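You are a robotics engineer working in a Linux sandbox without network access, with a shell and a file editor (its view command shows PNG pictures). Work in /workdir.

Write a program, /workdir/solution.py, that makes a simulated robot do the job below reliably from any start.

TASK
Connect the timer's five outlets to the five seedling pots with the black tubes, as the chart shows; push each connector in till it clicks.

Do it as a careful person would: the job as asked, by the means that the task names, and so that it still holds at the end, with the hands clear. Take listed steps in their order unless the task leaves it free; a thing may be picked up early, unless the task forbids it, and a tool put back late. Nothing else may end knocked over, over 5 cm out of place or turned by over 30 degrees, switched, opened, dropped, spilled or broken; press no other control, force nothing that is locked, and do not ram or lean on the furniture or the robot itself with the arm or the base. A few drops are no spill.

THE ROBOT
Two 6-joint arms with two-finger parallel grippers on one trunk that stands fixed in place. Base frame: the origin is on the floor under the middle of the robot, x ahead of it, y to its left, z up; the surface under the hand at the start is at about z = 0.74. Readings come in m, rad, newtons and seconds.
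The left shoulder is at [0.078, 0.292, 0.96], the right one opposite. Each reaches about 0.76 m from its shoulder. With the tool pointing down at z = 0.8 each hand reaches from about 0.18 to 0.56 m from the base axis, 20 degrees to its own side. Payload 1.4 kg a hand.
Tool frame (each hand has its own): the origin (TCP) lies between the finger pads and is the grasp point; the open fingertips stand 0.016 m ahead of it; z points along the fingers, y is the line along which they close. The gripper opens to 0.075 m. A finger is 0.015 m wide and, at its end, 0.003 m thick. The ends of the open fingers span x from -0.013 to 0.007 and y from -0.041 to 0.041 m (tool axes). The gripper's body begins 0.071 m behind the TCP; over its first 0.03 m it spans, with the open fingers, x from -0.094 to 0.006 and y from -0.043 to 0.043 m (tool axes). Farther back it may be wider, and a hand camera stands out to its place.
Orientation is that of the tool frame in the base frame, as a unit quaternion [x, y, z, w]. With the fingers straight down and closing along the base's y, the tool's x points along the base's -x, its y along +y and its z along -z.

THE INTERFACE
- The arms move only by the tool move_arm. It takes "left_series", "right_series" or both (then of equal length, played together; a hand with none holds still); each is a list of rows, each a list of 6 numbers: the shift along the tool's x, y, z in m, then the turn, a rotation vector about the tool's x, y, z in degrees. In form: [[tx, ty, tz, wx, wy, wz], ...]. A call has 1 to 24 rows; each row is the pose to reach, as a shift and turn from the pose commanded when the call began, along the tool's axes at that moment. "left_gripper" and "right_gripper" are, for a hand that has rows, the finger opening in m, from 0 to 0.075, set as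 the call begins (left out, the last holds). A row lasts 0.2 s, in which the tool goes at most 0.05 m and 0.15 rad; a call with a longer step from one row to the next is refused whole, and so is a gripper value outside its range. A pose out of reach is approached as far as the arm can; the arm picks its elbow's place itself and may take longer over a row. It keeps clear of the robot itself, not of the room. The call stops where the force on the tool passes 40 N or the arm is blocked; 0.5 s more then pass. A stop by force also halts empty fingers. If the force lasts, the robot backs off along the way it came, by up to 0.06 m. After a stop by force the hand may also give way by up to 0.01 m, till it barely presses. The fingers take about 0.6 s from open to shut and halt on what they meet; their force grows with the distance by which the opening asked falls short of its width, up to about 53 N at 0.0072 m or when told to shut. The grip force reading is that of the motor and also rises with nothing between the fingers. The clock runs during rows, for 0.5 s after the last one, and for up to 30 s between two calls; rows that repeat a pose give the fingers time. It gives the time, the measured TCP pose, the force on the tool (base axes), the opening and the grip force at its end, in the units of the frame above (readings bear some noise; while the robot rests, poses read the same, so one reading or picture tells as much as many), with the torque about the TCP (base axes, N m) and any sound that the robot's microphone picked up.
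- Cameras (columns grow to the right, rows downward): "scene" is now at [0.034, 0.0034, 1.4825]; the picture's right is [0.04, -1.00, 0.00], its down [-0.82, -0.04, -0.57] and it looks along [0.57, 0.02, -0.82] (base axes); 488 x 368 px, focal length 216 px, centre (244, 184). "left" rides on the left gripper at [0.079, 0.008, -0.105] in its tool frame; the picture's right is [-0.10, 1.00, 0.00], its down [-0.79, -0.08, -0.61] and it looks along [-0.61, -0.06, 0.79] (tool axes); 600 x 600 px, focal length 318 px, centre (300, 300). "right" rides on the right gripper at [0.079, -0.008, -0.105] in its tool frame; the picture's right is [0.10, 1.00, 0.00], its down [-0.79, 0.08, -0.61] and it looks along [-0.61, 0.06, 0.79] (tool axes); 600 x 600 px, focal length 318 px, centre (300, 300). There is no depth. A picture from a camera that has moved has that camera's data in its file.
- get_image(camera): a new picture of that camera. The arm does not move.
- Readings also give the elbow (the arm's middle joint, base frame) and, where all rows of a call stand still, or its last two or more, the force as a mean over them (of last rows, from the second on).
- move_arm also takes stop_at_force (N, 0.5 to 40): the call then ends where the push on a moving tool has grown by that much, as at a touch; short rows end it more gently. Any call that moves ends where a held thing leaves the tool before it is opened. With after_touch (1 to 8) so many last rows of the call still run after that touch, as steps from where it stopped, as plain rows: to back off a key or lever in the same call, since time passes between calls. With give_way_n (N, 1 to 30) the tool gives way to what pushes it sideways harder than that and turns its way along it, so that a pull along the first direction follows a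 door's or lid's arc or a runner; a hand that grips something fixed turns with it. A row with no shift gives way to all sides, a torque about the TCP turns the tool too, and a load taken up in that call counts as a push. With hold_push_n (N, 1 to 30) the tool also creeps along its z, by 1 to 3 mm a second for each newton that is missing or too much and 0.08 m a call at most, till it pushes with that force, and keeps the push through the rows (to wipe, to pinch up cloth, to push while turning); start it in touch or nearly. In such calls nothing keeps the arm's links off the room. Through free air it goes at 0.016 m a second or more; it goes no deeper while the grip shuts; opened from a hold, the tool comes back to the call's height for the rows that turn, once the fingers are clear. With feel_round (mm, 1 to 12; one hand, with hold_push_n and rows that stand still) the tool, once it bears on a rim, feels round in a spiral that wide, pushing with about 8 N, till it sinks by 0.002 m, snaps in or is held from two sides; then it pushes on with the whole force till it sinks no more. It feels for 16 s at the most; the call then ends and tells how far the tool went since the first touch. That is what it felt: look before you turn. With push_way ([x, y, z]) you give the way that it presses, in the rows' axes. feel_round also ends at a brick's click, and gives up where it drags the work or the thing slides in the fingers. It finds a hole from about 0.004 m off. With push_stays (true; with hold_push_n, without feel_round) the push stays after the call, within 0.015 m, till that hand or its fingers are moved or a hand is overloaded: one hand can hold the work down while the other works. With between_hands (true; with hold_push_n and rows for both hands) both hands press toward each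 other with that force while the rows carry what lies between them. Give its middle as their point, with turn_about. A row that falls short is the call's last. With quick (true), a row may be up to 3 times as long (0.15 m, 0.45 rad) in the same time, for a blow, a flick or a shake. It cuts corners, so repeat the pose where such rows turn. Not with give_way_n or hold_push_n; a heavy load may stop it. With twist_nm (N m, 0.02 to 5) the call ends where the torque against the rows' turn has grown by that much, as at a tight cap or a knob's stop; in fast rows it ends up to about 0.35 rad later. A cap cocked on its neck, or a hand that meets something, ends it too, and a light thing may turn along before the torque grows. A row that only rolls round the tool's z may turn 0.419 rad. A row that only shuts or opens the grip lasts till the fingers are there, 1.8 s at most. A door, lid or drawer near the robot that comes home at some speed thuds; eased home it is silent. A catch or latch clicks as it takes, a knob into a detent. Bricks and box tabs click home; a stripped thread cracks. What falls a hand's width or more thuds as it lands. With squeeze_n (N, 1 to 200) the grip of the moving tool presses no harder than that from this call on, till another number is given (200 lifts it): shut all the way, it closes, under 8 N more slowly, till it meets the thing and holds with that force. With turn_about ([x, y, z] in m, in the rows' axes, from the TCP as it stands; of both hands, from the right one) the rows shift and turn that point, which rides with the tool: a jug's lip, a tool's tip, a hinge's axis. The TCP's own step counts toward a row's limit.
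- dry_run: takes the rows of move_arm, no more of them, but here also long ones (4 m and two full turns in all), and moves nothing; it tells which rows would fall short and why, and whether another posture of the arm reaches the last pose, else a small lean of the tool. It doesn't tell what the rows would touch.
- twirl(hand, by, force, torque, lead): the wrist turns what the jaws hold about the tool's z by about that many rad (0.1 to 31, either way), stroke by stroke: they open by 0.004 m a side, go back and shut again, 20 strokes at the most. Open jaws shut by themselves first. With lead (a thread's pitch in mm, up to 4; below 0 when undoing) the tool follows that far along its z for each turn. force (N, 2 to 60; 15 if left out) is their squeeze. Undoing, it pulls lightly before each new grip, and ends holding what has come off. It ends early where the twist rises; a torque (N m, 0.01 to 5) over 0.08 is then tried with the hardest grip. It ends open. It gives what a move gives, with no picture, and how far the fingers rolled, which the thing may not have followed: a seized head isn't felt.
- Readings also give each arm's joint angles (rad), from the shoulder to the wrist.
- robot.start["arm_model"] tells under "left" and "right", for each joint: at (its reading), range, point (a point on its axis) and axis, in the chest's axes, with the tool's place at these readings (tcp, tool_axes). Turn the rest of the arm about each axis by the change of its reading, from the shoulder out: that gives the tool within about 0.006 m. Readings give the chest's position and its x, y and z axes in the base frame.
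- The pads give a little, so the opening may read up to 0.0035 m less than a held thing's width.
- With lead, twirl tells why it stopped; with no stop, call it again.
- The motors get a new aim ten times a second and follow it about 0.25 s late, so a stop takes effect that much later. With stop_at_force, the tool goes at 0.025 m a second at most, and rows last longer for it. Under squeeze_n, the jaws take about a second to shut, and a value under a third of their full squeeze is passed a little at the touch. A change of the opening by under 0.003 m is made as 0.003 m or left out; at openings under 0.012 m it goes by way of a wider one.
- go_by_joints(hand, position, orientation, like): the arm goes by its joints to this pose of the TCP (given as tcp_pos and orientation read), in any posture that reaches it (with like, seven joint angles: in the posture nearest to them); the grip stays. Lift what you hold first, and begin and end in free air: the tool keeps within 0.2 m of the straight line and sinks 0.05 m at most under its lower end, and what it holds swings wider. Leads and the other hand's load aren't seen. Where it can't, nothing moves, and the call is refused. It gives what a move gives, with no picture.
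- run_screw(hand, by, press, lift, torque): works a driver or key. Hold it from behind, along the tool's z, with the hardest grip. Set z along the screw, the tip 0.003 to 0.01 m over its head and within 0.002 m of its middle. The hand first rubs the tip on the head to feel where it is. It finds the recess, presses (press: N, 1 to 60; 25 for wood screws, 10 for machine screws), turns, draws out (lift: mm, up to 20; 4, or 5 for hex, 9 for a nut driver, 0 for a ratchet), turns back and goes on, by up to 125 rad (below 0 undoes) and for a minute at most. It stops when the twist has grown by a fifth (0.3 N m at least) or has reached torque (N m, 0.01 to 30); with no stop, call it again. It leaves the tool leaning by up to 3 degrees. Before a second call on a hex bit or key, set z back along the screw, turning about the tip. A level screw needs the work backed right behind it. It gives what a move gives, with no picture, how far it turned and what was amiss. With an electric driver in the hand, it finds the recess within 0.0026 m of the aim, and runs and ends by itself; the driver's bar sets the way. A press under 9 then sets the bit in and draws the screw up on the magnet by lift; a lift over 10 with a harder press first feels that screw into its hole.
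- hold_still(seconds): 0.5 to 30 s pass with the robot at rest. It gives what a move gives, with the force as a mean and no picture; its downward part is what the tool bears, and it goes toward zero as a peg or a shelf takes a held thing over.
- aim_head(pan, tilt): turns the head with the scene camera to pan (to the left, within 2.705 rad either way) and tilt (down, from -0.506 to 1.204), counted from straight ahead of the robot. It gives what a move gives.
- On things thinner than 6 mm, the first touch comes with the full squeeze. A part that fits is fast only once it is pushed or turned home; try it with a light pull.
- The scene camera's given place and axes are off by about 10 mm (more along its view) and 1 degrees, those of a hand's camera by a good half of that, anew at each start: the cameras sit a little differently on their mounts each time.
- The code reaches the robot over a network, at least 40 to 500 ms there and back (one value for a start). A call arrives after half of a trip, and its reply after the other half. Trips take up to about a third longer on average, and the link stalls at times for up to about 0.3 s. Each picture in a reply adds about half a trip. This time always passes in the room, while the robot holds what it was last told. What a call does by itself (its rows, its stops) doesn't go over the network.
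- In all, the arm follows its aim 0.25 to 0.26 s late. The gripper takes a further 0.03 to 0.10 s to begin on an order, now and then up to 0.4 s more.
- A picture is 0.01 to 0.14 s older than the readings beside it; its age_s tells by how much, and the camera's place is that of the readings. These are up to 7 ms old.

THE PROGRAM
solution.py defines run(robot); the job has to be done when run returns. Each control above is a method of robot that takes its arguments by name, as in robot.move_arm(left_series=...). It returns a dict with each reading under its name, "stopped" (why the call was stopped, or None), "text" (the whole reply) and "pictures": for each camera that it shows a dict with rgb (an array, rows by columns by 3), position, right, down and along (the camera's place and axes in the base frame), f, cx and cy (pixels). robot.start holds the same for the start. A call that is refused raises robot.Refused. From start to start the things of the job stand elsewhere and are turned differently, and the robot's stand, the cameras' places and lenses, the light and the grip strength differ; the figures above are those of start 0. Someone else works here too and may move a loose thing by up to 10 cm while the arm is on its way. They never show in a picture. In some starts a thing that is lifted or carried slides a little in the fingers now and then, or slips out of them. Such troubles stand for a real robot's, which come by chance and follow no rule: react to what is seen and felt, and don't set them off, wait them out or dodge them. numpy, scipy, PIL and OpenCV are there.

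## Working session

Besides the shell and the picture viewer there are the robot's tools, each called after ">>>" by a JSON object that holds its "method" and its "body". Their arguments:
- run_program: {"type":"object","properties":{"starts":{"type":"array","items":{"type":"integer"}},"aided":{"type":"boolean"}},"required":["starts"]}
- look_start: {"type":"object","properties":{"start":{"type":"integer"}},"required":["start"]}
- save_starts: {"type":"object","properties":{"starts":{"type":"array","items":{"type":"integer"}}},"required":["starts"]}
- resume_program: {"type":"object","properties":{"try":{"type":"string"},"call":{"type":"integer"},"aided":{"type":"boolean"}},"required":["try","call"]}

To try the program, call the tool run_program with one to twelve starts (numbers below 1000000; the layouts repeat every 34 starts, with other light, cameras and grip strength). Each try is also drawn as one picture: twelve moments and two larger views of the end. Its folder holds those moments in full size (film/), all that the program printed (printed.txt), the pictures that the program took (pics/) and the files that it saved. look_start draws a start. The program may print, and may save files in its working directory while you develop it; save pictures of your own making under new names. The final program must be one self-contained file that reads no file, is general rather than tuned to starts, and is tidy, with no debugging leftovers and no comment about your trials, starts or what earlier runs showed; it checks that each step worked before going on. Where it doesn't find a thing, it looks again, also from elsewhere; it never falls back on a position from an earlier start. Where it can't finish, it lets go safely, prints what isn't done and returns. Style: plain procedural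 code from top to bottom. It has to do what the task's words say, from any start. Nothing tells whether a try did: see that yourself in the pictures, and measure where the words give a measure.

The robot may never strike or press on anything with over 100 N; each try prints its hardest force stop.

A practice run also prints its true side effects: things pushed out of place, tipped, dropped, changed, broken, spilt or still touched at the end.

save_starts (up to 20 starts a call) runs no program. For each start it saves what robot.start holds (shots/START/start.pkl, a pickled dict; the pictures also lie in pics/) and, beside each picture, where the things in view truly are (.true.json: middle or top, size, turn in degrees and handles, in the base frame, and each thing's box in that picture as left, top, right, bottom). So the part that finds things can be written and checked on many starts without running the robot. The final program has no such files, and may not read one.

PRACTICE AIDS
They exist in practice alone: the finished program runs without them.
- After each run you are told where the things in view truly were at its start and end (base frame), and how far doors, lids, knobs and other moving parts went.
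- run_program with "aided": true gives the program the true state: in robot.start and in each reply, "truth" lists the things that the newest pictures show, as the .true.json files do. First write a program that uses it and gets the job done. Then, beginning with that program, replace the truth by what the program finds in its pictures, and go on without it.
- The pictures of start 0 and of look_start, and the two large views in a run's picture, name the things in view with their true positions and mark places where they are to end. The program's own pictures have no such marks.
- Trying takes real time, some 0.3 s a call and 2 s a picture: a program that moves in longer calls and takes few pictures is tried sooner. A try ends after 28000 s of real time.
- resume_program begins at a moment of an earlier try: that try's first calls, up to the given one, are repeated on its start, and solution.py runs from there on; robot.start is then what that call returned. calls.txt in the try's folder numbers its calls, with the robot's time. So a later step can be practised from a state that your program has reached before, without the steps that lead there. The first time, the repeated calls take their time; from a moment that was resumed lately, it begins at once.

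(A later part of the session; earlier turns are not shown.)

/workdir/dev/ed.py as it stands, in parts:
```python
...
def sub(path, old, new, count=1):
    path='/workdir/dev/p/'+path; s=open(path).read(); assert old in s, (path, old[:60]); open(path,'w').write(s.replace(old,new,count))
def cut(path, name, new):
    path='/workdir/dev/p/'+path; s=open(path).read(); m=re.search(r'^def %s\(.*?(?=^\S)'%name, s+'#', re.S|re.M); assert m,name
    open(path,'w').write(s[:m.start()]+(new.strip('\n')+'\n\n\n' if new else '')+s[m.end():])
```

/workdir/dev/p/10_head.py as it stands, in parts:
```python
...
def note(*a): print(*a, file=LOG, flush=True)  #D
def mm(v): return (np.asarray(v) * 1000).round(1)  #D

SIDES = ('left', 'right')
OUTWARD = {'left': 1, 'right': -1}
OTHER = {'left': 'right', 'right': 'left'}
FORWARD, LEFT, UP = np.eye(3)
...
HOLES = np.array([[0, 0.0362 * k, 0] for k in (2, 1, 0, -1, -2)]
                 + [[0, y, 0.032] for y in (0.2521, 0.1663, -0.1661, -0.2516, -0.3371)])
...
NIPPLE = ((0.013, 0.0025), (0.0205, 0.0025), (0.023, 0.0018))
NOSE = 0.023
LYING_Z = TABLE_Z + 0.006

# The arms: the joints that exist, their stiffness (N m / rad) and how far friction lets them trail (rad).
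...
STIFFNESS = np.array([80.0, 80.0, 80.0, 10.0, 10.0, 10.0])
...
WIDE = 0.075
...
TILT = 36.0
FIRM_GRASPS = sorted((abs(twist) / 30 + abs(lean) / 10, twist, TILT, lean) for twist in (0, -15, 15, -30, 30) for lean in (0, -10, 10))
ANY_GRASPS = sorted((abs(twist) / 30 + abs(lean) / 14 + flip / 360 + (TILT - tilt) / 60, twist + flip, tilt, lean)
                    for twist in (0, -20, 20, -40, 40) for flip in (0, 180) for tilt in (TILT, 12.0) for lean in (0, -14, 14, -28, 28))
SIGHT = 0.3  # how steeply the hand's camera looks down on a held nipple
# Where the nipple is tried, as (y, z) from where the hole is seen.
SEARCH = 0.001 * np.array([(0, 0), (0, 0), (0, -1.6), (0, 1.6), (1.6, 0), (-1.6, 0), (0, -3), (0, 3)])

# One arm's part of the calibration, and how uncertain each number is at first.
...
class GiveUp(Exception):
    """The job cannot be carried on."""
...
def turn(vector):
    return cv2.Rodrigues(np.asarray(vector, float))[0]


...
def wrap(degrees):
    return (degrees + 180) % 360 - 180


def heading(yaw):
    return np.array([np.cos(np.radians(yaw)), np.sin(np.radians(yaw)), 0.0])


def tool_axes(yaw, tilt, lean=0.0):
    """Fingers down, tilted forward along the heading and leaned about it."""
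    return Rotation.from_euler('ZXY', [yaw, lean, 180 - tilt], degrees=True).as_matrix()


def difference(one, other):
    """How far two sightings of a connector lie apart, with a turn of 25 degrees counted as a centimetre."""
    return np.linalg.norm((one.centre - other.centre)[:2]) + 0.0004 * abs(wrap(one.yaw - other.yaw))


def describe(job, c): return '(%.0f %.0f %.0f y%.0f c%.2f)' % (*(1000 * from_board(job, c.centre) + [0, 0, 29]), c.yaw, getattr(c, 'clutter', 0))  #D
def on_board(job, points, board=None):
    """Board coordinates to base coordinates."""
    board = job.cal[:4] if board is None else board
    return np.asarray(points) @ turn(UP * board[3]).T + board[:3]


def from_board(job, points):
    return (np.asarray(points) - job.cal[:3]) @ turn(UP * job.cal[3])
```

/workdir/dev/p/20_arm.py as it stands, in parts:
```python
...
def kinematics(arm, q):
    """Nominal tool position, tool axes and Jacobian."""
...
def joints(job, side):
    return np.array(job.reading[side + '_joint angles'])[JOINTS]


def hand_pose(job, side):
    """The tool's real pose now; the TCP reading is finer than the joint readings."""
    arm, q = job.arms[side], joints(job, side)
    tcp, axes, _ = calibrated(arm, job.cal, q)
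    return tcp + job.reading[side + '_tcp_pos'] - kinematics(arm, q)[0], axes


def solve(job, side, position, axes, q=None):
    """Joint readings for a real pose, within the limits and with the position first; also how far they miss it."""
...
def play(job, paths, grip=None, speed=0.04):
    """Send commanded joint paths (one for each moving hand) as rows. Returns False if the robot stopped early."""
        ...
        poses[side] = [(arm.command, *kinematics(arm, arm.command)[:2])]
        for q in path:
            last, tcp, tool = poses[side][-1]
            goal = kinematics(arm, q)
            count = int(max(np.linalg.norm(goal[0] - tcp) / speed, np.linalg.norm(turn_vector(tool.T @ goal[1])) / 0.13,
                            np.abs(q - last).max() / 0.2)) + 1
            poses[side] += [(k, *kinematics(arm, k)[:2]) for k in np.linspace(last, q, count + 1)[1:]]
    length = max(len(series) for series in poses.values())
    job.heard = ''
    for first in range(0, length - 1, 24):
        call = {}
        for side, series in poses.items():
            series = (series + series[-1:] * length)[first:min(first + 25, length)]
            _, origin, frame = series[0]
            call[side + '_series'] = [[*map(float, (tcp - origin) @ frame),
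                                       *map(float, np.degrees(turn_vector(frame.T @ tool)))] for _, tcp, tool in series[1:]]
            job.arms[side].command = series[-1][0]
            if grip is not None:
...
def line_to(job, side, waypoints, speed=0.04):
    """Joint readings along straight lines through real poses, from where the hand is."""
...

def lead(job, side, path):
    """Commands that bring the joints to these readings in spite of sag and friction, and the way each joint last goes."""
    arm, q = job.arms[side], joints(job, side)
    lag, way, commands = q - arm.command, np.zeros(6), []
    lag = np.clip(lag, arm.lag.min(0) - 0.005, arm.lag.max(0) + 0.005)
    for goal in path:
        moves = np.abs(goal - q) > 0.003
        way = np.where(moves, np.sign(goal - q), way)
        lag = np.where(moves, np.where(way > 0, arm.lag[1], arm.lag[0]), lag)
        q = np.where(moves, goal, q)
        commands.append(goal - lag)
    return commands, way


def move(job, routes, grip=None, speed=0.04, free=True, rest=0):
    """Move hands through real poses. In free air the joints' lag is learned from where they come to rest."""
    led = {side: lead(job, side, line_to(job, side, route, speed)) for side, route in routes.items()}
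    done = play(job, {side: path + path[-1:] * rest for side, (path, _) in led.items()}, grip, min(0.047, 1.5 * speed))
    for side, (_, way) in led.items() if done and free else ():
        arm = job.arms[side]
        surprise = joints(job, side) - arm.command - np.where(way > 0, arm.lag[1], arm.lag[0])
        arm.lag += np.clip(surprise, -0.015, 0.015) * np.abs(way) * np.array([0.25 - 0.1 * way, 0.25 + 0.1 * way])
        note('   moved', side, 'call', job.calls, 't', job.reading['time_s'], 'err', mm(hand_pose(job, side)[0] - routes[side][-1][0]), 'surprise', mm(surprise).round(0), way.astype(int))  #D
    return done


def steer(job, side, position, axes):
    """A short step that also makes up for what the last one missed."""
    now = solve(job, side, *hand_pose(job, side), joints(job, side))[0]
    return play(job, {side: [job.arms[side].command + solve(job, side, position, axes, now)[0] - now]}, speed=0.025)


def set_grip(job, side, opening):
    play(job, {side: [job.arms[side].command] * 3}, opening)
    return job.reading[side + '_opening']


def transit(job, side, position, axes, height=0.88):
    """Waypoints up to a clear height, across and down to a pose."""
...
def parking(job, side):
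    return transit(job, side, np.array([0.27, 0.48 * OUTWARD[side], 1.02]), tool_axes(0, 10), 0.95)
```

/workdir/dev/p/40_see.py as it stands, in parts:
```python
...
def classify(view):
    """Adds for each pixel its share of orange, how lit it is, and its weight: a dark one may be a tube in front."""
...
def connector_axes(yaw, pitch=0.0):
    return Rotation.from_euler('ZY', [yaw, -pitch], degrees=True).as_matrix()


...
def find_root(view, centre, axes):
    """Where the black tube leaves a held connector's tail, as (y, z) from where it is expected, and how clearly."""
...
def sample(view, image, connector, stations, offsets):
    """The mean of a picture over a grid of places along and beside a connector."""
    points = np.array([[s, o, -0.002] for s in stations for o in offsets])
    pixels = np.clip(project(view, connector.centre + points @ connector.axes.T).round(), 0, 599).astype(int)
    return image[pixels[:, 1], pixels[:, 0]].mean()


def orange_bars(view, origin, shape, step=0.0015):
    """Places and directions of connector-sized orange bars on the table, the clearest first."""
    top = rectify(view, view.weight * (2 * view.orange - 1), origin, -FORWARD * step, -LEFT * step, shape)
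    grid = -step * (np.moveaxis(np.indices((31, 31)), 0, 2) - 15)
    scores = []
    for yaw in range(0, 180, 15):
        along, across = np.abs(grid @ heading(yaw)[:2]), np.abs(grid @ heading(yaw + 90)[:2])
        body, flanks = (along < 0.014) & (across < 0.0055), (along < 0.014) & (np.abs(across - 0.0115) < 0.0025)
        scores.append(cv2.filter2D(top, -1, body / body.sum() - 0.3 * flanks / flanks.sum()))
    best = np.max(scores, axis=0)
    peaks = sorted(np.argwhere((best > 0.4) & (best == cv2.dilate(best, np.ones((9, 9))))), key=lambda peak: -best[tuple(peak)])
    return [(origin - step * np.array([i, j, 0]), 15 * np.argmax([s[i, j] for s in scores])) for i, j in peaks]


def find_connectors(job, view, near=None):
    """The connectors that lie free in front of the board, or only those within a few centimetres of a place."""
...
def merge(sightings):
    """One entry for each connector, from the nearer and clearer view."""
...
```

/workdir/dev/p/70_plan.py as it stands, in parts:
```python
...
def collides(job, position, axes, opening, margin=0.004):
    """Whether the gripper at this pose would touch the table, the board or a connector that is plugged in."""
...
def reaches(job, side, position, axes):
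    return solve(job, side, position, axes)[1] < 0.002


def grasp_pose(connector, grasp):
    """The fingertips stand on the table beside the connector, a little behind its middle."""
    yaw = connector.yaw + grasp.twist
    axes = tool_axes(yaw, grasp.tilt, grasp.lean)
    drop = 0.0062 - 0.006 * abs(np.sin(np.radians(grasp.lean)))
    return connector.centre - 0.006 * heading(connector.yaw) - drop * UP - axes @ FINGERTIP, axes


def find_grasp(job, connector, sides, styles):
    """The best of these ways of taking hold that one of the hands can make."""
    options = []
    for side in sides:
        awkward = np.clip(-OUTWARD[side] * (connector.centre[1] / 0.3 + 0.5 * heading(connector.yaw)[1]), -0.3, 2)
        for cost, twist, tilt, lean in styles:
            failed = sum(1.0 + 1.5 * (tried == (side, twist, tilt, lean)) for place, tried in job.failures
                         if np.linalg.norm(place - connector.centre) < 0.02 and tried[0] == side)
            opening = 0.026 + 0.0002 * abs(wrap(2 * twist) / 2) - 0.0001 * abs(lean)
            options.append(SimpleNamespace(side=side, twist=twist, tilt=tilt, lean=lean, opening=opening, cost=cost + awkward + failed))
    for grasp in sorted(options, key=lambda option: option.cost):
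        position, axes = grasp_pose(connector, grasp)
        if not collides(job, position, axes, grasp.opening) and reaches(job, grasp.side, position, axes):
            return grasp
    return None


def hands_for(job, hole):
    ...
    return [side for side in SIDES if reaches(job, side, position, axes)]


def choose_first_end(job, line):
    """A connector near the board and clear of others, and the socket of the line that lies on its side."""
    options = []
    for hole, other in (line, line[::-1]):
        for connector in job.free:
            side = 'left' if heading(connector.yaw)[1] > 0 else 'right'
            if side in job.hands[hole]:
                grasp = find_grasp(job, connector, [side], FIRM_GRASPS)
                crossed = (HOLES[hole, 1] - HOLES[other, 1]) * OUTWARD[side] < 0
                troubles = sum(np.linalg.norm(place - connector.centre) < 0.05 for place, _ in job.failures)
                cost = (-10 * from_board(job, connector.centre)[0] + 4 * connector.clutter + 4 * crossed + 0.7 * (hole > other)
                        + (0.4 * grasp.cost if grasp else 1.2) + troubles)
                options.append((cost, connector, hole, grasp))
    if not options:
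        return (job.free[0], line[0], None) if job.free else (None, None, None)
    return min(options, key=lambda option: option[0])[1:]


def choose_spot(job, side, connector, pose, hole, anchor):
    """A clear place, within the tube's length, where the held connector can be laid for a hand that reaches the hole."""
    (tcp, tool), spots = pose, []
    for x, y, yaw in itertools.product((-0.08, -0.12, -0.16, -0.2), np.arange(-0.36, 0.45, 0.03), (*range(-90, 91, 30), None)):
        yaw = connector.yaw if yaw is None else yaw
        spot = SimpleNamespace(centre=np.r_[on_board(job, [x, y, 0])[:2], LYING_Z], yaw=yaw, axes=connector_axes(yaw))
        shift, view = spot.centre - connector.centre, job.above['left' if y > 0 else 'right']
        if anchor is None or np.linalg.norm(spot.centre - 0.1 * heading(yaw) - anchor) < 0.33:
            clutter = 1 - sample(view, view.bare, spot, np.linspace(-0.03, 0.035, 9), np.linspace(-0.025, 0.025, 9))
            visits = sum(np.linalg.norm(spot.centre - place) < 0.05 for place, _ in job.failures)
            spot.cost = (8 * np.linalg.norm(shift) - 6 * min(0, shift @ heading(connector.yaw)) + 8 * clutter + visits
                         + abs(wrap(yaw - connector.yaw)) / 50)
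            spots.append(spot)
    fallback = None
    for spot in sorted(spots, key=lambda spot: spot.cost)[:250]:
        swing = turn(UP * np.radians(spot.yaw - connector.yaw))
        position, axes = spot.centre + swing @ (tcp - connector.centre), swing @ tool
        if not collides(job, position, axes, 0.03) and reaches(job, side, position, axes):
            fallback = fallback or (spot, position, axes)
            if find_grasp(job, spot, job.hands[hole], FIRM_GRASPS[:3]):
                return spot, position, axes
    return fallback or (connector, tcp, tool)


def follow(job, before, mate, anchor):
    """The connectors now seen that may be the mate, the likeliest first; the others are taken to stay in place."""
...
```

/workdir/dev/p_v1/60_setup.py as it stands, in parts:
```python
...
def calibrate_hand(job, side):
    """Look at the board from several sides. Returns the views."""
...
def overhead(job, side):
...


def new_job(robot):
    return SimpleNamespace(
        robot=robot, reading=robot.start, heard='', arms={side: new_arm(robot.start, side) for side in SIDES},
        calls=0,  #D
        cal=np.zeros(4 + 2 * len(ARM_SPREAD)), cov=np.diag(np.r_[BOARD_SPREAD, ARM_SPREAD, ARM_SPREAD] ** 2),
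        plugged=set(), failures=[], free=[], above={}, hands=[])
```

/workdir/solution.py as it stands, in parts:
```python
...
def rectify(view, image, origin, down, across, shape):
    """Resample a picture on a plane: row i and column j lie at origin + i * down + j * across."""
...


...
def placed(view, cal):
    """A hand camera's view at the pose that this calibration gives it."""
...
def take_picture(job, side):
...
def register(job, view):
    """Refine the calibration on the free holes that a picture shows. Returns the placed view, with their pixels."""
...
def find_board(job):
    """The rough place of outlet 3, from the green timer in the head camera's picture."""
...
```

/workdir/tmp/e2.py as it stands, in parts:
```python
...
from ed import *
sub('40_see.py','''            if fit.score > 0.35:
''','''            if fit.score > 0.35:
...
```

View /workdir/tmp/a.png

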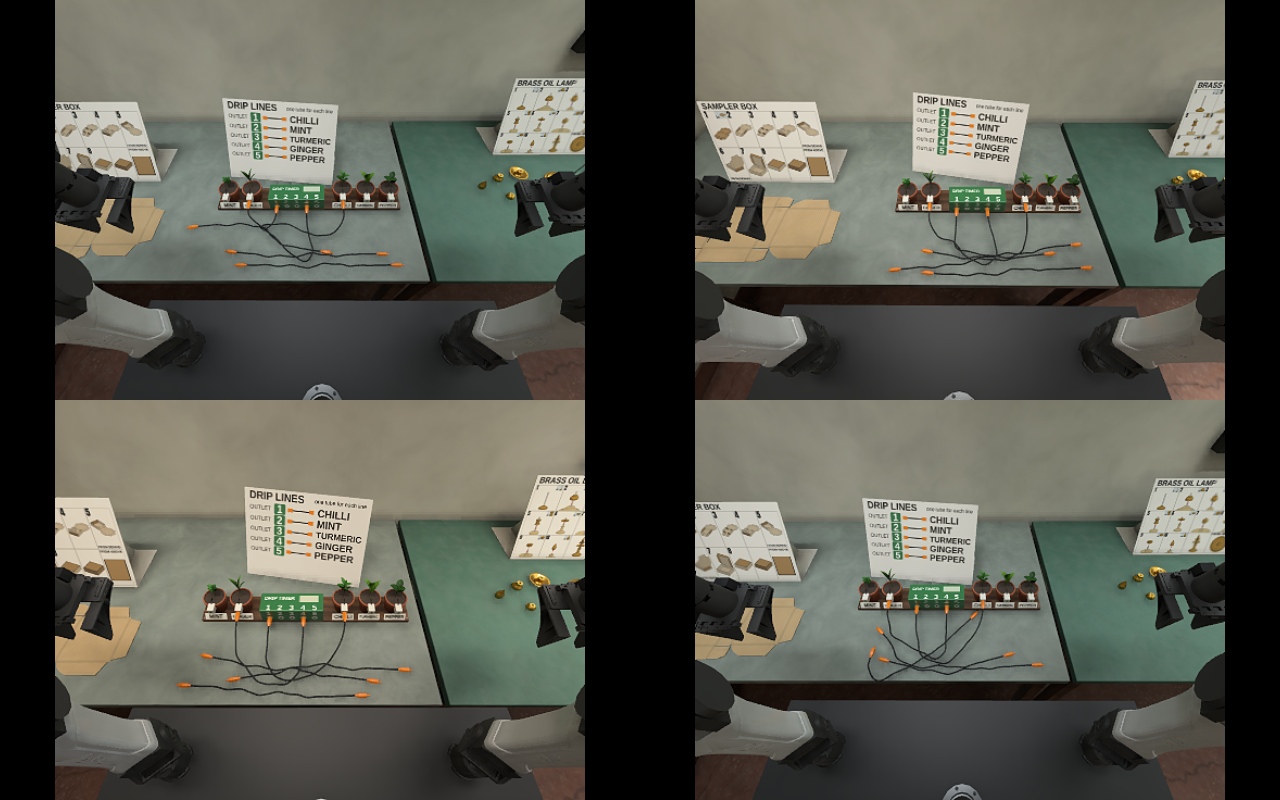

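```bash
cd /workdir && rm -rf dev/p_v2 && cp -r dev/p dev/p_v2 && cat dev/ed.py && cat > dev/p/80_act.py <<'EOF'
# ---------------------------------------------------------------- taking hold

def holding(job, side):
    """Whether a hand still has the connector that it took."""
    if side in job.holds and job.reading[side + '_opening'] < 0.009:
        job.loose[side] = SimpleNamespace(centre=hand_pose(job, side)[0], yaw=job.holds.pop(side).lying.yaw)
        note('   LOST', side)  #D
    return side in job.holds


def make_room(job, side, place):
    """Move the other hand outward if it is over the place where this hand is to work."""
    other = OTHER[side]
    position, axes = hand_pose(job, other)
    short = 0.24 - (position[1] - place[1]) * OUTWARD[other]
    if short > 0.02:
        move(job, {other: [(position + short * OUTWARD[other] * LEFT, axes)]})


def survey(job):
    """Look down on the table with both hands: which connectors are still plugged in, and which lie free."""
    move(job, {side: overhead(job, side) for side in SIDES}, WIDE, rest=1)
    job.above = {side: register(job, take_picture(job, side)) for side in SIDES}
    for side, view in job.above.items():
        corner = on_board(job, [-0.02, 0.15 + 0.24 * OUTWARD[side], LYING_Z - job.cal[2]])
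        table = rectify(view, view.rgb, corner, -0.004 * FORWARD, -0.004 * LEFT, (60, 75))
        if table.any(2).mean() > 0.3:
            view.arm.gray = np.median(table[table.any(2)], axis=0)
        classify(view)
    note('   seated', {hole: [round(seated(job, view, hole), 2) for view in job.above.values()] for hole in job.plugged})  #D
    for hole in list(job.plugged):
        if max(seated(job, view, hole) for view in job.above.values()) < 0.3:
            job.plugged.remove(hole)
            job.expected[hole] = SimpleNamespace(centre=on_board(job, HOLES[hole] - 0.03 * FORWARD), yaw=0.0)
    job.free = merge([c for view in job.above.values() for c in find_connectors(job, view)])
    note('SURVEY', len(job.free), 't', job.reading['time_s'], 'plugged', job.plugged, [describe(job, c) for c in job.free])  #D


def pick(job, connector, grasp):
    """Close in on a connector with the hand's camera and shut the fingers on it. Returns it as last seen, or None."""
    side, target = grasp.side, connector
    note('PICK', describe(job, connector), side, grasp.twist, grasp.tilt, grasp.lean, 'call', job.calls)  #D
    make_room(job, side, connector.centre)
    for _ in range(3):
        position, axes = grasp_pose(connector, grasp)
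        if collides(job, position, axes, grasp.opening, 0.001):
            return None
        move(job, {side: transit(job, side, position + 0.075 * UP, axes)}, grasp.opening, rest=1)
        sightings = find_connectors(job, register(job, take_picture(job, side)), connector.centre)
        sightings = [c for c in sightings if min(job.free, key=lambda old: difference(old, c)) is target]
        seen = min(sightings, key=lambda c: difference(c, connector), default=None)
        note('   hover', seen and (describe(job, seen), mm(seen.centre - connector.centre), round(seen.score, 2)), 'call', job.calls)  #D
        if seen is None or difference(seen, connector) > 0.045:
            return None
        settled, connector = difference(seen, connector) < 0.015, seen
        if settled:
            break
    position, axes = grasp_pose(connector, grasp)
    if np.linalg.norm(hand_pose(job, side)[0] - position - 0.075 * UP) > 0.03:
        return None
    move(job, {side: [(position + 0.025 * UP, axes)]}, speed=0.02, free=False)
    press = np.clip(connector.centre[2] - LYING_Z, 0, 0.003)
    for height in (0.016, 0.009, 0.003, -0.002 - press):
        steer(job, side, position + height * UP, axes)
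    opening = set_grip(job, side, 0.0)
    note('   grip', opening, 'at', mm((hand_pose(job, side)[0] - position) @ connector_axes(connector.yaw)))  #D
    return connector if opening > 0.009 else None


def held_point(view, ahead):
    """The nipple's tip in the tool frame, or None if the connector does not sit well enough to be pushed home.

    ahead tells how much farther than usual it was taken to stand out of the fingers.
    """
    position, axes = grasp_pose(SimpleNamespace(centre=np.zeros(3), yaw=0.0), SimpleNamespace(twist=0, tilt=TILT, lean=0))
    centre = ahead * FORWARD - position
    (aside, above), score = find_root(view, view.tcp + view.tool @ (centre @ axes), view.tool @ axes.T)
    note('   held ahead', mm(ahead), 'aside', mm(aside), 'above', mm(above), 'score', round(score, 2), 'call', view.call)  #D
    if score < 0.45 or abs(aside) > 0.002 or not -0.0045 < above < 0.003 or abs(ahead) > 0.006:
        return None
    return (centre + [NOSE, 0, above]) @ axes


def let_go(job, side, opening=0.03):
    job.holds.pop(side, None)
    set_grip(job, side, opening)
    position, axes = hand_pose(job, side)
    away = -0.025 if from_board(job, position)[0] > -0.05 else 0.0
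    move(job, {side: [(position + [away, 0, 0.035], axes), (position + [away, 0, 0.07], axes)]}, speed=0.025, free=False)


def take(job, connector, grasp):
    """Pick a connector up. Its hold has a tip only if it is fit for pushing home. Returns whether it is held."""
    side, lying = grasp.side, pick(job, connector, grasp)
    job.tried.append((connector.centre, grasp))
    if lying is None:
        let_go(job, side)
        return False
    tcp, tool = pose = hand_pose(job, side)
    ahead = (grasp_pose(lying, grasp)[0] - tcp) @ heading(lying.yaw)
    hold = job.holds[side] = SimpleNamespace(lying=lying, pose=pose, ahead=ahead, tip=None)
    move(job, {side: [(tcp + 0.025 * UP, tool)]}, speed=0.02, free=False, rest=1)
    if holding(job, side) and grasp.firm and job.reading[side + '_opening'] < 0.0138:
        hold.tip = held_point(placed(take_picture(job, side), job.cal), ahead)
    return holding(job, side)


def tug(job, side):
    """Pull the held end outward till the other hand sees a connector follow, if possible to an open place. Returns it."""
    watcher, sightings = OTHER[side], []
    move(job, {watcher: overhead(job, watcher)}, WIDE, rest=1)
    view = classify(register(job, take_picture(job, watcher)))
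    position, axes = hand_pose(job, side)
    for _ in range(7):
        x = np.clip(job.cal[0] - 0.14, position[0] - 0.04, position[0])
        outward = np.array([x, position[1] + 0.05 * OUTWARD[side], max(position[2], 0.83)])
        position = outward if solve(job, side, outward, axes)[1] < 0.01 else position + 0.09 * UP
        if position[2] > 1.1 or not move(job, {side: [(position, axes)]}, speed=0.02, rest=1) or not holding(job, side):
            break
        last, view = view, register(job, take_picture(job, watcher))
        job.free = find_connectors(job, view)
        movers = [c for c in job.free if last.orange[c.pixels[:, 1], c.pixels[:, 0]].mean() < 0.45
                  and abs(np.linalg.norm(c.centre - position) - SPAN + 0.05) < 0.09]
        note('   tug', mm(from_board(job, position)), [(describe(job, c), round(np.linalg.norm(c.centre - position), 3)) for c in movers], len(job.free))  #D
        if movers:
            sightings.append(min(movers, key=lambda c: abs(np.linalg.norm(c.centre - position) - SPAN)))
            if len(sightings) == 3 or (sightings[-1].clutter < 0.3 and find_grasp(job, sightings[-1], [watcher], FIRM_GRASPS)):
                return sightings[-1]
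    return min(job.free, key=lambda c: difference(c, sightings[-1]), default=None) if sightings else None


def joined(job):
    """Lift both held ends and draw them lightly apart: one tube between them holds the hands back."""
    (left, left_axes), (right, right_axes) = (hand_pose(job, side) for side in SIDES)
    middle = np.array([max((left[0] + right[0]) / 2, 0.24), np.clip((left[1] + right[1]) / 2, -0.1, 0.1), 0.85])
    way = np.array([np.clip(left[0] - right[0], -0.06, 0.06) / SPAN, 1, 0])
    routes = {}
    for side, position, axes in (('left', left, left_axes), ('right', right, right_axes)):
        lifted = np.r_[position[0], position[1] - 0.02 * OUTWARD[side], 0.85]
        routes[side] = [(lifted, axes), (middle + OUTWARD[side] * (SPAN / 2 - 0.02) * way, axes)]
    move(job, routes, speed=0.025, free=False)
    move(job, {side: [(middle + OUTWARD[side] * (SPAN / 2 + 0.025) * way, routes[side][0][1])] for side in SIDES}, speed=0.015, free=False, rest=1)
    gap = np.linalg.norm(hand_pose(job, 'left')[0] - hand_pose(job, 'right')[0])
    note('   JOINED gap', mm(gap), job.reading['left_wrist_force'], job.reading['right_wrist_force'])  #D
    move(job, {side: route[-1:] for side, route in routes.items()}, speed=0.025, free=False)
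    return all([holding(job, side) for side in SIDES]) and gap < SPAN + 0.025


def lay_down(job, side, hole, anchor):
    """Lay the held connector on a clear spot from which it can be taken to the hole."""
    hold = job.holds[side]
    spot, position, axes = choose_spot(job, side, hold.lying, hold.pose, hole, anchor)
    note('   lay down at', describe(job, spot))  #D
    make_room(job, side, position)
    here, here_axes = hand_pose(job, side)
    height = max(here[2], 0.83 if np.linalg.norm(position - here) > 0.08 else 0.78)
    clear = min(here[0], on_board(job, [-0.06, 0, 0])[0])
    move(job, {side: [(np.r_[here[:2], max(here[2], 0.78)], here_axes), (np.r_[clear, here[1], height], here_axes),
                      (np.r_[position[:2], height], axes), (position + 0.001 * UP, axes)]}, speed=0.025, free=False)
    if holding(job, side):
        job.loose[side] = spot
    let_go(job, side)


# ---------------------------------------------------------------- plugging in

def nose_place(job, side, hole):
    """Where the held nipple's tip is, measured from a hole."""
    tcp, tool = hand_pose(job, side)
    return from_board(job, tcp + tool @ job.holds[side].tip) - HOLES[hole]


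def nose_pose(job, side, hole, *place):
    """The hand's pose that puts the held nipple's tip at this place, square to the board."""
    axes = tool_axes(np.degrees(job.cal[3]), TILT)
    return on_board(job, HOLES[hole] + place) - axes @ job.holds[side].tip, axes


def nose_jacobian(job, side):
    jacobian = kinematics(job.arms[side], joints(job, side))[2]
    jacobian[:3] += np.cross(jacobian[3:].T, hand_pose(job, side)[1] @ job.holds[side].tip).T
    return jacobian


def relax(job, side):
    play(job, {side: [joints(job, side) - job.arms[side].lag.mean(0)]})


def seek(job, side, hole):
    """Touch the board above the hole and stroke up and down with a light push. Returns whether the nipple dropped in."""
    arm = job.arms[side]
    middle = 0.002 * np.tanh((arm.points[0, 1] - on_board(job, HOLES[hole])[1]) / 0.05)
    move(job, {side: [nose_pose(job, side, hole, x, middle, 0.0035 - SIGHT * x) for x in (-0.022, -0.012)]}, speed=0.02, free=False)
    if not move(job, {side: [nose_pose(job, side, hole, 0.002, middle, 0.0035)]}, speed=0.005, free=False):
        return False
    load = 3.0 * nose_jacobian(job, side)[0] / STIFFNESS
    play(job, {side: [arm.command + load] * 2})
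    places = [nose_place(job, side, hole)]
    note('   touch', mm(places[0]), 'middle', mm(middle))  #D
    for stroke, aside in enumerate(SEARCH):
        x, _, z = places[-1]
        end = -SIGHT * places[0][0] + 0.0045 * (1 if stroke % 2 else -1)
        route = [nose_pose(job, side, hole, x, middle + aside, height) for height in (z, end)]
        if not move(job, {side: route}, speed=0.002, free=False, load=load):
            return False
        places.append(nose_place(job, side, hole))
        depth = places[-1][0] - min(place[0] for place in places)
        note('   stroke', mm(middle + aside), mm(end), '->', mm(places[-1]), 'depth', mm(depth))  #D
        if depth > 0.008:
            return False
        if depth > 0.0025 or (stroke > 0 and np.ptp([place[2] for place in places[-3:]]) < 0.003):
            return True
    return False


def push_home(job, side, hole):
    """Push harder and harder, rocking the connector about its tip, as long as that stays put. Returns whether it clicked."""
    start, jacobian = nose_place(job, side, hole), nose_jacobian(job, side)
    rest = joints(job, side) - job.arms[side].lag.mean(0)
    newton = np.linalg.solve(jacobian, np.r_[0.0006 * FORWARD, 0, 0, 0]) + jacobian[0] / STIFFNESS
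    rocking = [np.linalg.solve(jacobian, 0.05 * np.array([0, 0, 0, 0, np.cos(a), np.sin(a)])) for a in np.arange(6) * np.pi / 3]
    job.heard = ''
    for force in (7, 16, 20, 25):
        path = [rest + force * newton + rock for rock in rocking if force > 7] + [rest + force * newton, rest + 4 * newton]
        done, shift = play(job, {side: path}, speed=0.03), nose_place(job, side, hole) - start
        note('   push', force, mm(shift), job.heard, job.reading[side + '_opening'], done)  #D
        if 'snap' in job.heard or not done or np.linalg.norm(shift[1:]) > 0.005 or shift[0] > 0.012:
            break
    return 'snap' in job.heard


def carry(job, side, hole):
    """Bring the held connector in front of a hole; the other hand comes along if it holds the tube's other end."""
    other, (place, axes) = OTHER[side], nose_pose(job, side, hole, -0.06, 0, 0.85 - job.cal[2] - HOLES[hole, 2])
    here, here_axes = hand_pose(job, side)
    routes = {side: [(np.r_[min(here[0], place[0]), here[1], max(0.85, here[2])], here_axes), (place, axes)]}
    if holding(job, other):
        square = job.holds[other].tip is not None
        routes[other] = [(place + [-0.04, 0.3 * OUTWARD[other], 0.0], axes if square else hand_pose(job, other)[1])]
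    else:
        make_room(job, side, place)
    return move(job, routes, speed=0.03)


def insert(job, side, hole):
    """Carry the held connector to a hole, push it in and let go of it. Returns whether it clicked."""
    note('INSERT', side, hole, 't', job.reading['time_s'], 'call', job.calls)  #D
    hold, misses = job.holds[side], 0
    if not carry(job, side, hole):
        return False
    for beside in np.array([0.021, -0.021, 0.03, 0.021]) * OUTWARD[side]:
        if not holding(job, side) or not move(job, {side: [nose_pose(job, side, hole, -0.025, beside, 0.013)]}, speed=0.03, rest=1):
            return False
        view = register(job, take_picture(job, side))
        hold.tip = held_point(view, hold.ahead)
        if hold.tip is None:
            return False
        if hole in view.holes:
            clicked = seek(job, side, hole) and push_home(job, side, hole)
            relax(job, side)
            if clicked:
                job.plugged.add(hole)
                let_go(job, side, 0.025)
                return True
            if holding(job, side):
                move(job, {side: [nose_pose(job, side, hole, -0.02, *nose_place(job, side, hole)[1:])]}, speed=0.01, free=False)
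    return False


EOF
cat > dev/p/90_main.py <<'EOF'
# ---------------------------------------------------------------- the job

def plug_held(job, holes):
    """Plug in what the hands hold, each into its hole, and lay down what cannot be plugged in as it is held."""
    for side, hole in sorted(holes.items(), key=lambda item: item[1]):
        if holding(job, side) and job.holds[side].tip is not None and side in job.hands[hole]:
            insert(job, side, hole)
    for side, hole in holes.items():
        partner = job.partner[hole]
        if holding(job, side):
            lay_down(job, side, hole, on_board(job, HOLES[partner]) if partner in job.plugged else None)
        if hole not in job.plugged:
            job.expected[hole] = job.loose[side]


def start_line(job, line):
    """Take the two ends of one tube, one in each hand, and plug them into the holes of a line."""
    holes = dict(zip(SIDES, sorted(line, key=lambda hole: -HOLES[hole, 1])))
    connector, grasp = choose_first_end(job)
    if connector is None or not take(job, connector, grasp):
        return
    side, other = grasp.side, OTHER[grasp.side]
    for _ in range(3 if side == nearer_hand(connector) else 0):
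        mate = tug(job, side)
        grasp = mate and (find_grasp(job, mate, [other], FIRM_GRASPS) or find_grasp(job, mate, [other], ANY_GRASPS))
        if not grasp or take(job, mate, grasp) or not holding(job, side):
            break
    if holding(job, side) and holding(job, other) and joined(job):
        plug_held(job, holes)
    for side in SIDES:
        if holding(job, side):
            lay_down(job, side, holes[side], None)


def finish_line(job, hole):
    """Plug in the loose end of a tube whose other end is in the line's other hole."""
    mate = follow(job, job.expected[hole], on_board(job, HOLES[job.partner[hole]]))
    grasp = mate and (find_grasp(job, mate, job.hands[hole], FIRM_GRASPS) or find_grasp(job, mate, SIDES, ANY_GRASPS))
    if grasp and take(job, mate, grasp):
        plug_held(job, {grasp.side: hole})


def connect_all(job):
    for _ in range(40):
        survey(job)
        empty = [hole for hole in job.partner if hole not in job.plugged]
        if not empty:
            return
        if len(job.plugged) >= 2 * MAXLINES: raise GiveUp('enough')  #D
        halves = [hole for hole in empty if job.partner[hole] in job.plugged]
        if halves:
            finish_line(job, halves[0])
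        else:
            socket = min((hole for hole in empty if hole >= 5), key=lambda hole: abs(HOLES[hole, 1]))
            start_line(job, (job.partner[socket], socket))
    raise GiveUp('too many attempts have failed')


def run(robot):
    job = new_job(robot)
    try:
        move(job, {side: parking(job, side) for side in SIDES}, WIDE)
        job.cal[:4] = find_board(job)
        views = []
        for side in SIDES:
            views += calibrate_hand(job, side)
            move(job, {side: parking(job, side)})
        for outlet, socket in [(3, 6), (0, 7), (2, 8), (1, 5), (4, 9)]:
            job.partner[outlet], job.partner[socket] = socket, outlet
        job.hands = [hands_for(job, hole) for hole in range(len(HOLES))]
        note('HANDS', [''.join(s[0] for s in h) for h in job.hands], job.cal[:4])  #D
        connect_all(job)
        print('All five lines are connected.')
    except GiveUp as reason:
        print('Not done:', reason)
    except Exception:  #D
        note(traceback.format_exc()); print(traceback.format_exc()[-600:])  #D
    print('plugged', len(job.plugged), 'time', job.reading['time_s'])  #D
    move(job, {side: parking(job, side) for side in SIDES}, WIDE)
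MAXLINES = 5; MAXTIME = 900  #D
EOF
cat > tmp/e1.py <<'EOF'
import sys; sys.path.insert(0,'/workdir/dev'); from ed import *
sub('10_head.py', '''# Where the nipple is tried, as (y, z) from where the hole is seen.
SEARCH = 0.001 * np.array([(0, 0), (0, 0), (0, -1.6), (0, 1.6), (1.6, 0), (-1.6, 0), (0, -3), (0, 3)])
''', '''SEARCH = 0.001 * np.array([0, 0, 1.7, 3.4, 0.8, -0.8, -2.2, -3.8])  # how far beside the hole the nipple strokes
''')
sub('10_head.py', 'NOSE = 0.023\n', 'NOSE = 0.023\nSPAN = 0.495  # between the hands when they hold the ends of a straight tube\n')
sub('20_arm.py', 'def lead(job, side, path):', 'def lead(job, side, path, load):')
sub('20_arm.py', 'lag, way, commands = q - arm.command, np.zeros(6), []', 'lag, way, commands = q - arm.command + load, np.zeros(6), []')
sub('20_arm.py', 'commands.append(goal - lag)', 'commands.append(goal - lag + load)')
sub('20_arm.py', 'free=True, rest=0):', 'free=True, rest=0, load=0.0):')
sub('20_arm.py', 'line_to(job, side, route, speed))', 'line_to(job, side, route, speed), load)')
sub('20_arm.py', "    job.heard = ''\n", '')
sub('20_arm.py', 'grip, min(0.047, 1.5 * speed))', 'grip, np.clip(1.5 * speed, 0.02, 0.047))')
sub('60_setup.py', 'plugged=set(), failures=[], free=[], above={}, hands=[])', 'partner={}, plugged=set(), hands=[], above={}, free=[], holds={}, loose={}, expected={}, tried=[])')
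sub('40_see.py', 'def orange_bars(', '''def seated(job, view, hole):
    """The share of orange where a connector in this hole would be seen."""
    spot = SimpleNamespace(centre=on_board(job, HOLES[hole] + [-0.013, 0, 0.002]), axes=turn(UP * job.cal[3]))
    return max(sample(view, view.orange, spot, np.linspace(-0.008, 0.008, 5) + along, np.linspace(-0.003, 0.003, 3) + aside)
               for along in (-0.005, 0, 0.005) for aside in (-0.005, 0, 0.005))


def orange_bars(''')
cut('70_plan.py', 'find_grasp', '''def attempts(job, place, radius):
    """The grasps that have been tried near a place."""
    return [grasp for where, grasp in job.tried if np.linalg.norm(where - place) < radius]


def find_grasp(job, connector, sides, styles):
    """The best of these ways of taking hold that one of the hands can make, and that has not often failed here."""
    options = []
    for side in sides:
        awkward = np.clip(-OUTWARD[side] * (connector.centre[1] / 0.3 + 0.5 * heading(connector.yaw)[1]), -0.3, 2)
        earlier = [grasp.style for grasp in attempts(job, connector.centre, 0.015) if grasp.side == side]
        for style in styles if sum(style in styles for style in earlier) < 3 or styles is ANY_GRASPS else ():
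            cost, twist, tilt, lean = style
            options.append(SimpleNamespace(
                side=side, style=style, twist=twist, tilt=tilt, lean=lean, firm=style in FIRM_GRASPS,
                opening=0.026 + 0.0002 * abs(wrap(2 * twist) / 2) - 0.0001 * abs(lean),
                cost=cost + awkward + len(earlier) + 1.5 * earlier.count(style)))
    for grasp in sorted(options, key=lambda option: option.cost):
        position, axes = grasp_pose(connector, grasp)
        if not collides(job, position, axes, grasp.opening) and reaches(job, grasp.side, position, axes):
            return grasp
    return None
''')
cut('70_plan.py', 'choose_first_end', '''def nearer_hand(connector):
    """The hand on the side to which a connector points."""
    return 'left' if heading(connector.yaw)[1] > 0 else 'right'


def choose_first_end(job):
    """A connector that is near the board, clear of others and easy to take, and the grasp for it."""
    options = [(np.inf, None, None)]
    for connector in job.free:
        side = nearer_hand(connector)
        grasp = (find_grasp(job, connector, [side], FIRM_GRASPS) or find_grasp(job, connector, [side], ANY_GRASPS)
                 or find_grasp(job, connector, [OTHER[side]], ANY_GRASPS))
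        if grasp:
            cost = (-10 * from_board(job, connector.centre)[0] + 4 * connector.clutter + 2 * OUTWARD[side] * connector.centre[1]
                    + 0.4 * grasp.cost + (not grasp.firm) + (grasp.side != side) + 0.7 * len(attempts(job, connector.centre, 0.03)))
            options.append((cost, connector, grasp))
    return min(options, key=lambda option: option[0])[1:]
''')
sub('70_plan.py', "visits = sum(np.linalg.norm(spot.centre - place) < 0.05 for place, _ in job.failures)", "visits = 0.5 * len(attempts(job, spot.centre, 0.03))")
cut('70_plan.py', 'follow', '''def follow(job, expected, anchor):
    """The free connector that is nearest to where the loose end of a plugged tube is expected."""
    candidates = [c for c in job.free if np.linalg.norm(c.centre - anchor) < SPAN + 0.03]
    note('   follow', describe(job, expected), sorted((round(difference(c, expected), 3), describe(job, c)) for c in candidates)[:3])  #D
    return min(candidates, key=lambda c: difference(c, expected), default=None)
''')
EOF
python3 tmp/e1.py && python3 dev/build.py && python3 -m pyflakes solution.py 2>&1 | head; tail -c 300 dev/p/70_plan.py | cat -A | tail -4
```

```text
import re
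def sub(path, old, new, count=1):
    path='/workdir/dev/p/'+path; s=open(path).read(); assert old in s, (path, old[:60]); open(path,'w').write(s.replace(old,new,count))
def cut(path, name, new):
    path='/workdir/dev/p/'+path; s=open(path).read(); m=re.search(r'^def %s\(.*?(?=^\S)'%name, s+'#', re.S|re.M); assert m,name
    open(path,'w').write(s[:m.start()]+(new.strip('\n')+'\n\n\n' if new else '')+s[m.end():])
1080 lines
python3.13: No module named pyflakes
    note('   follow', describe(job, expected), sorted((round(difference(c, expected), 3), describe(job, c)) for c in candidates)[:3])  #D$
    return min(candidates, key=lambda c: difference(c, expected), default=None)$
$
$
```

>>> {"method": "run_program", "body": {"starts": [0,1,2,16]}}

```text
start 0: the program ran to its end; ended at 906 s after 568 calls; force stops 2, the hardest at 40 N; side effects: none; picture: runs/019_start0/film.png
truly, at the start (base frame, m): drip tube middle [0.294, 0.009, 0.743]; tube connector middle [0.294, 0.263, 0.746], turned 0.0 degrees; tube connector middle [0.295, -0.245, 0.746], turned -180.0 degrees; drip tube middle [0.336, 0.051, 0.743]; tube connector middle [0.34, 0.305, 0.746], turned -1.0 degrees; tube connector middle [0.332, -0.203, 0.746], turned 179.0 degrees; drip tube middle [0.381, 0.158, 0.744]; tube connector middle [0.384, 0.411, 0.746], turned 2.0 degrees; tube connector middle [0.379, -0.095, 0.746], turned -177.0 degrees; drip tube middle [0.391, 0.062, 0.743]; tube connector middle [0.355, 0.313, 0.746], turned 10.0 degrees; tube connector middle [0.408, -0.191, 0.746], turned -177.0 degrees; drip tube middle [0.462, 0.083, 0.743]; tube connector middle [0.445, 0.336, 0.746], turned 4.0 degrees; tube connector middle [0.48, -0.171, 0.746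], turned -176.0 degrees
truly, at the end (base frame, m): drip tube middle [0.28, 0.008, 0.743]; tube connector middle [0.285, 0.261, 0.746], turned -9.0 degrees; tube connector middle [0.295, -0.245, 0.746], turned -179.0 degrees; drip tube middle [0.361, -0.103, 0.743]; tube connector middle [0.279, 0.136, 0.746], turned 16.0 degrees; tube connector middle [0.411, -0.349, 0.746], turned -180.0 degrees; drip tube middle [0.367, 0.07, 0.76]; tube connector middle [0.492, 0.09, 0.776], turned -91.0 degrees; tube connector middle [0.326, 0.162, 0.751], turned 35.0 degrees; drip tube middle [0.384, 0.135, 0.766]; tube connector middle [0.492, 0.255, 0.808], turned -90.0 degrees; tube connector middle [0.492, 0.053, 0.775], turned -87.0 degrees; drip tube middle [0.375, 0.024, 0.765]; tube connector middle [0.491, 0.162, 0.775], turned -88.0 degrees; tube connector middle [0.49, -0.076, 0.807], turned -89.0 degrees; brown sampler box lid flap middle [0.445, 0.613, 0.741], turned to 0.0 degrees (shut 90.0, open 0.0)
truly, parts that move: brown sampler box lid flap turns from 90 (shut) to 0 (open) degrees: 0 at the start, 0 to 0 on the way, 0 at the end; brown sampler box right lid wing turns from 90 (shut) to 0 (open) degrees: 0 at the start, 0 to 0 on the way, 0 at the end; brown sampler box lid turns from 90 (shut) to 0 (open) degrees: 0 at the start, 0 to 0 on the way, 0 at the end; brown sampler box left lid wing turns from 90 (shut) to 0 (open) degrees: 0 at the start, 0 to 0 on the way, 0 at the end; brown sampler box right back ear turns from 90 (shut) to 0 (open) degrees: 0 at the start, 0 to 0 on the way, 0 at the end
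Not done: time
plugged 5 time 900.3

start 1: the program ran to its end; ended at 905 s after 547 calls; force stops 5, the hardest at 49 N; side effects: none; picture: runs/019_start1/film.png
truly, at the start (base frame, m): drip tube middle [0.31, -0.089, 0.747]; tube connector middle [0.316, 0.164, 0.746], turned -4.0 degrees; tube connector middle [0.339, -0.34, 0.746], turned -171.0 degrees; drip tube middle [0.329, 0.01, 0.744]; tube connector middle [0.276, 0.258, 0.746], turned 8.0 degrees; tube connector middle [0.395, -0.236, 0.746], turned -165.0 degrees; drip tube middle [0.34, -0.03, 0.744]; tube connector middle [0.35, 0.224, 0.746], turned -1.0 degrees; tube connector middle [0.313, -0.281, 0.747], turned 169.0 degrees; drip tube middle [0.474, -0.091, 0.743]; tube connector middle [0.47, 0.163, 0.746], turned 1.0 degrees; tube connector middle [0.479, -0.345, 0.746], turned -179.0 degrees; drip tube middle [0.439, -0.001, 0.743]; tube connector middle [0.467, 0.251, 0.746], turned -6.0 degrees; tube connector middle [0.412, -0.254, 0.746], turned 173.0 degrees
truly, at the end (base frame, m): drip tube middle [0.328, -0.044, 0.743]; tube connector middle [0.422, -0.27, 0.746], turned -143.0 degrees; drip tube middle [0.371, 0.101, 0.763]; tube connector middle [0.49, 0.205, 0.808], turned -90.0 degrees; tube connector middle [0.492, 0.003, 0.776], turned -89.0 degrees; drip tube middle [0.345, -0.074, 0.746]; tube connector middle [0.396, 0.134, 0.746], turned -44.0 degrees; tube connector middle [0.486, -0.231, 0.751], turned -107.0 degrees; drip tube middle [0.474, -0.091, 0.743]; tube connector middle [0.47, 0.163, 0.746], turned 1.0 degrees; tube connector middle [0.479, -0.345, 0.746], turned -179.0 degrees; drip tube middle [0.393, -0.005,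 0.781]; tube connector middle [0.491, 0.112, 0.776], turned -91.0 degrees; tube connector middle [0.492, -0.125, 0.808], turned -91.0 degrees; brown sampler box right lid wing middle [0.349, 0.661, 0.741], turned to 0.0 degrees (shut 90.0, open 0.0); brown sampler box lid flap middle [0.445, 0.563, 0.741], turned to 0.0 degrees (shut 90.0, open 0.0)
truly, parts that move: brown sampler box lid flap turns from 90 (shut) to 0 (open) degrees: 0 at the start, 0 to 0 on the way, 0 at the end; brown sampler box right lid wing turns from 90 (shut) to 0 (open) degrees: 0 at the start, 0 to 0 on the way, 0 at the end; brown sampler box lid turns from 90 (shut) to 0 (open) degrees: 0 at the start, 0 to 0 on the way, 0 at the end; brown sampler box right back ear turns from 90 (shut) to 0 (open) degrees: 0 at the start, 0 to 0 on the way, 0 at the end; brown sampler box left lid wing turns from 90 (shut) to 0 (open) degrees: 0 at the start, 0 to 0 on the way, 0 at the end; brown sampler box back wall turns from 90 (shut) to 0 (open) degrees: -0 at the start, -0 to -0 on the way, -0 at the end
Not done: time
plugged 4 time 901.1

start 2: the program ran to its end; ended at 904 s after 627 calls; force stops 0; side effects: none; picture: runs/019_start2/film.png
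truly, at the start (base frame, m): drip tube middle [0.231, -0.133, 0.743]; tube connector middle [0.24, 0.121, 0.746], turned -2.0 degrees; tube connector middle [0.221, -0.386, 0.746], turned 178.0 degrees; drip tube middle [0.287, 0.022, 0.744]; tube connector middle [0.301, 0.274, 0.746], turned 6.0 degrees; tube connector middle [0.275, -0.229, 0.746], turned -174.0 degrees; drip tube middle [0.29, -0.051, 0.743]; tube connector middle [0.28, 0.203, 0.746], turned 0.0 degrees; tube connector middle [0.303, -0.304, 0.746], turned -177.0 degrees; drip tube middle [0.351, -0.069, 0.743]; tube connector middle [0.343, 0.185, 0.746], turned 2.0 degrees; tube connector middle [0.359, -0.323, 0.746], turned -178.0 degrees; drip tube middle [0.43, -0.029, 0.743]; tube connector middle [0.432, 0.225, 0.746], turned -1.0 degrees; tube connector middle [0.428, -0.283, 0.746], turned 179.0 degrees; brown sampler box lid flap middle [0.395, 0.463, 0.741], turned to 0.0 degrees (shut 90.0, open 0.0)
truly, at the end (base frame, m): drip tube middle [0.207, -0.134, 0.743]; tube connector middle [0.23, 0.118, 0.746], turned -12.0 degrees; tube connector middle [0.205, -0.388, 0.746], turned -175.0 degrees; drip tube middle [0.32, 0.008, 0.763]; tube connector middle [0.441, 0.105, 0.807], turned -90.0 degrees; tube connector middle [0.441, -0.097, 0.776], turned -87.0 degrees; drip tube middle [0.187, -0.303, 0.736]; tube connector middle [0.266, -0.501, 0.74], turned 67.0 degrees; tube connector middle [0.255, -0.072, 0.747], turned 154.0 degrees; drip tube middle [0.322, -0.113, 0.765]; tube connector middle [0.442, -0.225, 0.808], turned -90.0 degrees; drip tube middle [0.317, -0.198, 0.764]; tube connector middle [0.425, -0.049, 0.75], turned -71.0 degrees; tube connector middle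 [0.442, -0.31, 0.808], turned -90.0 degrees; brown sampler box right lid wing middle [0.299, 0.561, 0.741], turned to 0.0 degrees (shut 90.0, open 0.0); brown sampler box lid flap middle [0.395, 0.463, 0.741], turned to 0.0 degrees (shut 90.0, open 0.0)
truly, parts that move: brown sampler box lid flap turns from 90 (shut) to 0 (open) degrees: 0 at the start, 0 to 0 on the way, 0 at the end; brown sampler box right lid wing turns from 90 (shut) to 0 (open) degrees: 0 at the start, 0 to 0 on the way, 0 at the end; brown sampler box lid turns from 90 (shut) to 0 (open) degrees: 0 at the start, 0 to 0 on the way, 0 at the end; brown sampler box right back ear turns from 90 (shut) to 0 (open) degrees: 0 at the start, 0 to 0 on the way, 0 at the end; brown sampler box back wall turns from 90 (shut) to 0 (open) degrees: -0 at the start, -0 to -0 on the way, -0 at the end
Not done: time
plugged 5 time 900.2

start 16: the program ran to its end; ended at 906 s after 496 calls; force stops 0; side effects: drip tube1 a on the floor; drip tube2 a on the floor; picture: runs/019_start16/film.png
truly, at the start (base frame, m): drip tube middle [0.342, 0.055, 0.743]; tube connector middle [0.329, 0.308, 0.746], turned 3.0 degrees; tube connector middle [0.355, -0.199, 0.746], turned -177.0 degrees; drip tube middle [0.381, -0.039, 0.743]; tube connector middle [0.375, 0.215, 0.746], turned 1.0 degrees; tube connector middle [0.387, -0.293, 0.746], turned -179.0 degrees; drip tube middle [0.465, 0.109, 0.743]; tube connector middle [0.51, 0.358, 0.746], turned -8.0 degrees; tube connector middle [0.415, -0.138, 0.746], turned 175.0 degrees; drip tube middle [0.458, 0.122, 0.744]; tube connector middle [0.457, 0.376, 0.746], turned -3.0 degrees; tube connector middle [0.469, -0.132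, 0.746], turned -179.0 degrees; drip tube middle [0.496, 0.01, 0.743]; tube connector middle [0.507, 0.264, 0.746], turned -3.0 degrees; tube connector middle [0.485, -0.244, 0.746], turned 178.0 degrees
truly, at the end (base frame, m): drip tube middle [0.257, -0.285, 0.052]; drip tube middle [0.417, -0.032, 0.764]; tube connector middle [0.51, 0.145, 0.747], turned -61.0 degrees; tube connector middle [0.542, -0.16, 0.808], turned -90.0 degrees; drip tube middle [0.423, 0.037, 0.764]; tube connector middle [0.541, 0.162, 0.776], turned -90.0 degrees; tube connector middle [0.542, -0.075, 0.808], turned -90.0 degrees; drip tube middle [0.418, 0.159, 0.769]; tube connector middle [0.542, 0.255, 0.808], turned -101.0 degrees; tube connector middle [0.542, 0.053, 0.776], turned -87.0 degrees; brown sampler box lid flap middle [0.495, 0.613, 0.741], turned to 0.0 degrees (shut 90.0, open 0.0); brown sampler box right lid wing middle [0.399, 0.711, 0.741], turned to 0.0 degrees (shut 90.0, open 0.0); brown sampler box lid middle [0.495, 0.714, 0.741], turned to 0.0 degrees (shut 90.0, open 0.0)
truly, parts that move: brown sampler box lid flap turns from 90 (shut) to 0 (open) degrees: 0 at the start, 0 to 0 on the way, 0 at the end; brown sampler box right lid wing turns from 90 (shut) to 0 (open) degrees: 0 at the start, 0 to 0 on the way, 0 at the end; brown sampler box lid turns from 90 (shut) to 0 (open) degrees: 0 at the start, 0 to 0 on the way, 0 at the end; brown sampler box left lid wing turns from 90 (shut) to 0 (open) degrees: 0 at the start, 0 to 0 on the way, 0 at the end; brown sampler box back wall turns from 90 (shut) to 0 (open) degrees: -0 at the start, -0 to -0 on the way, -0 at the end
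Not done: time
plugged 5 time 900.6
```

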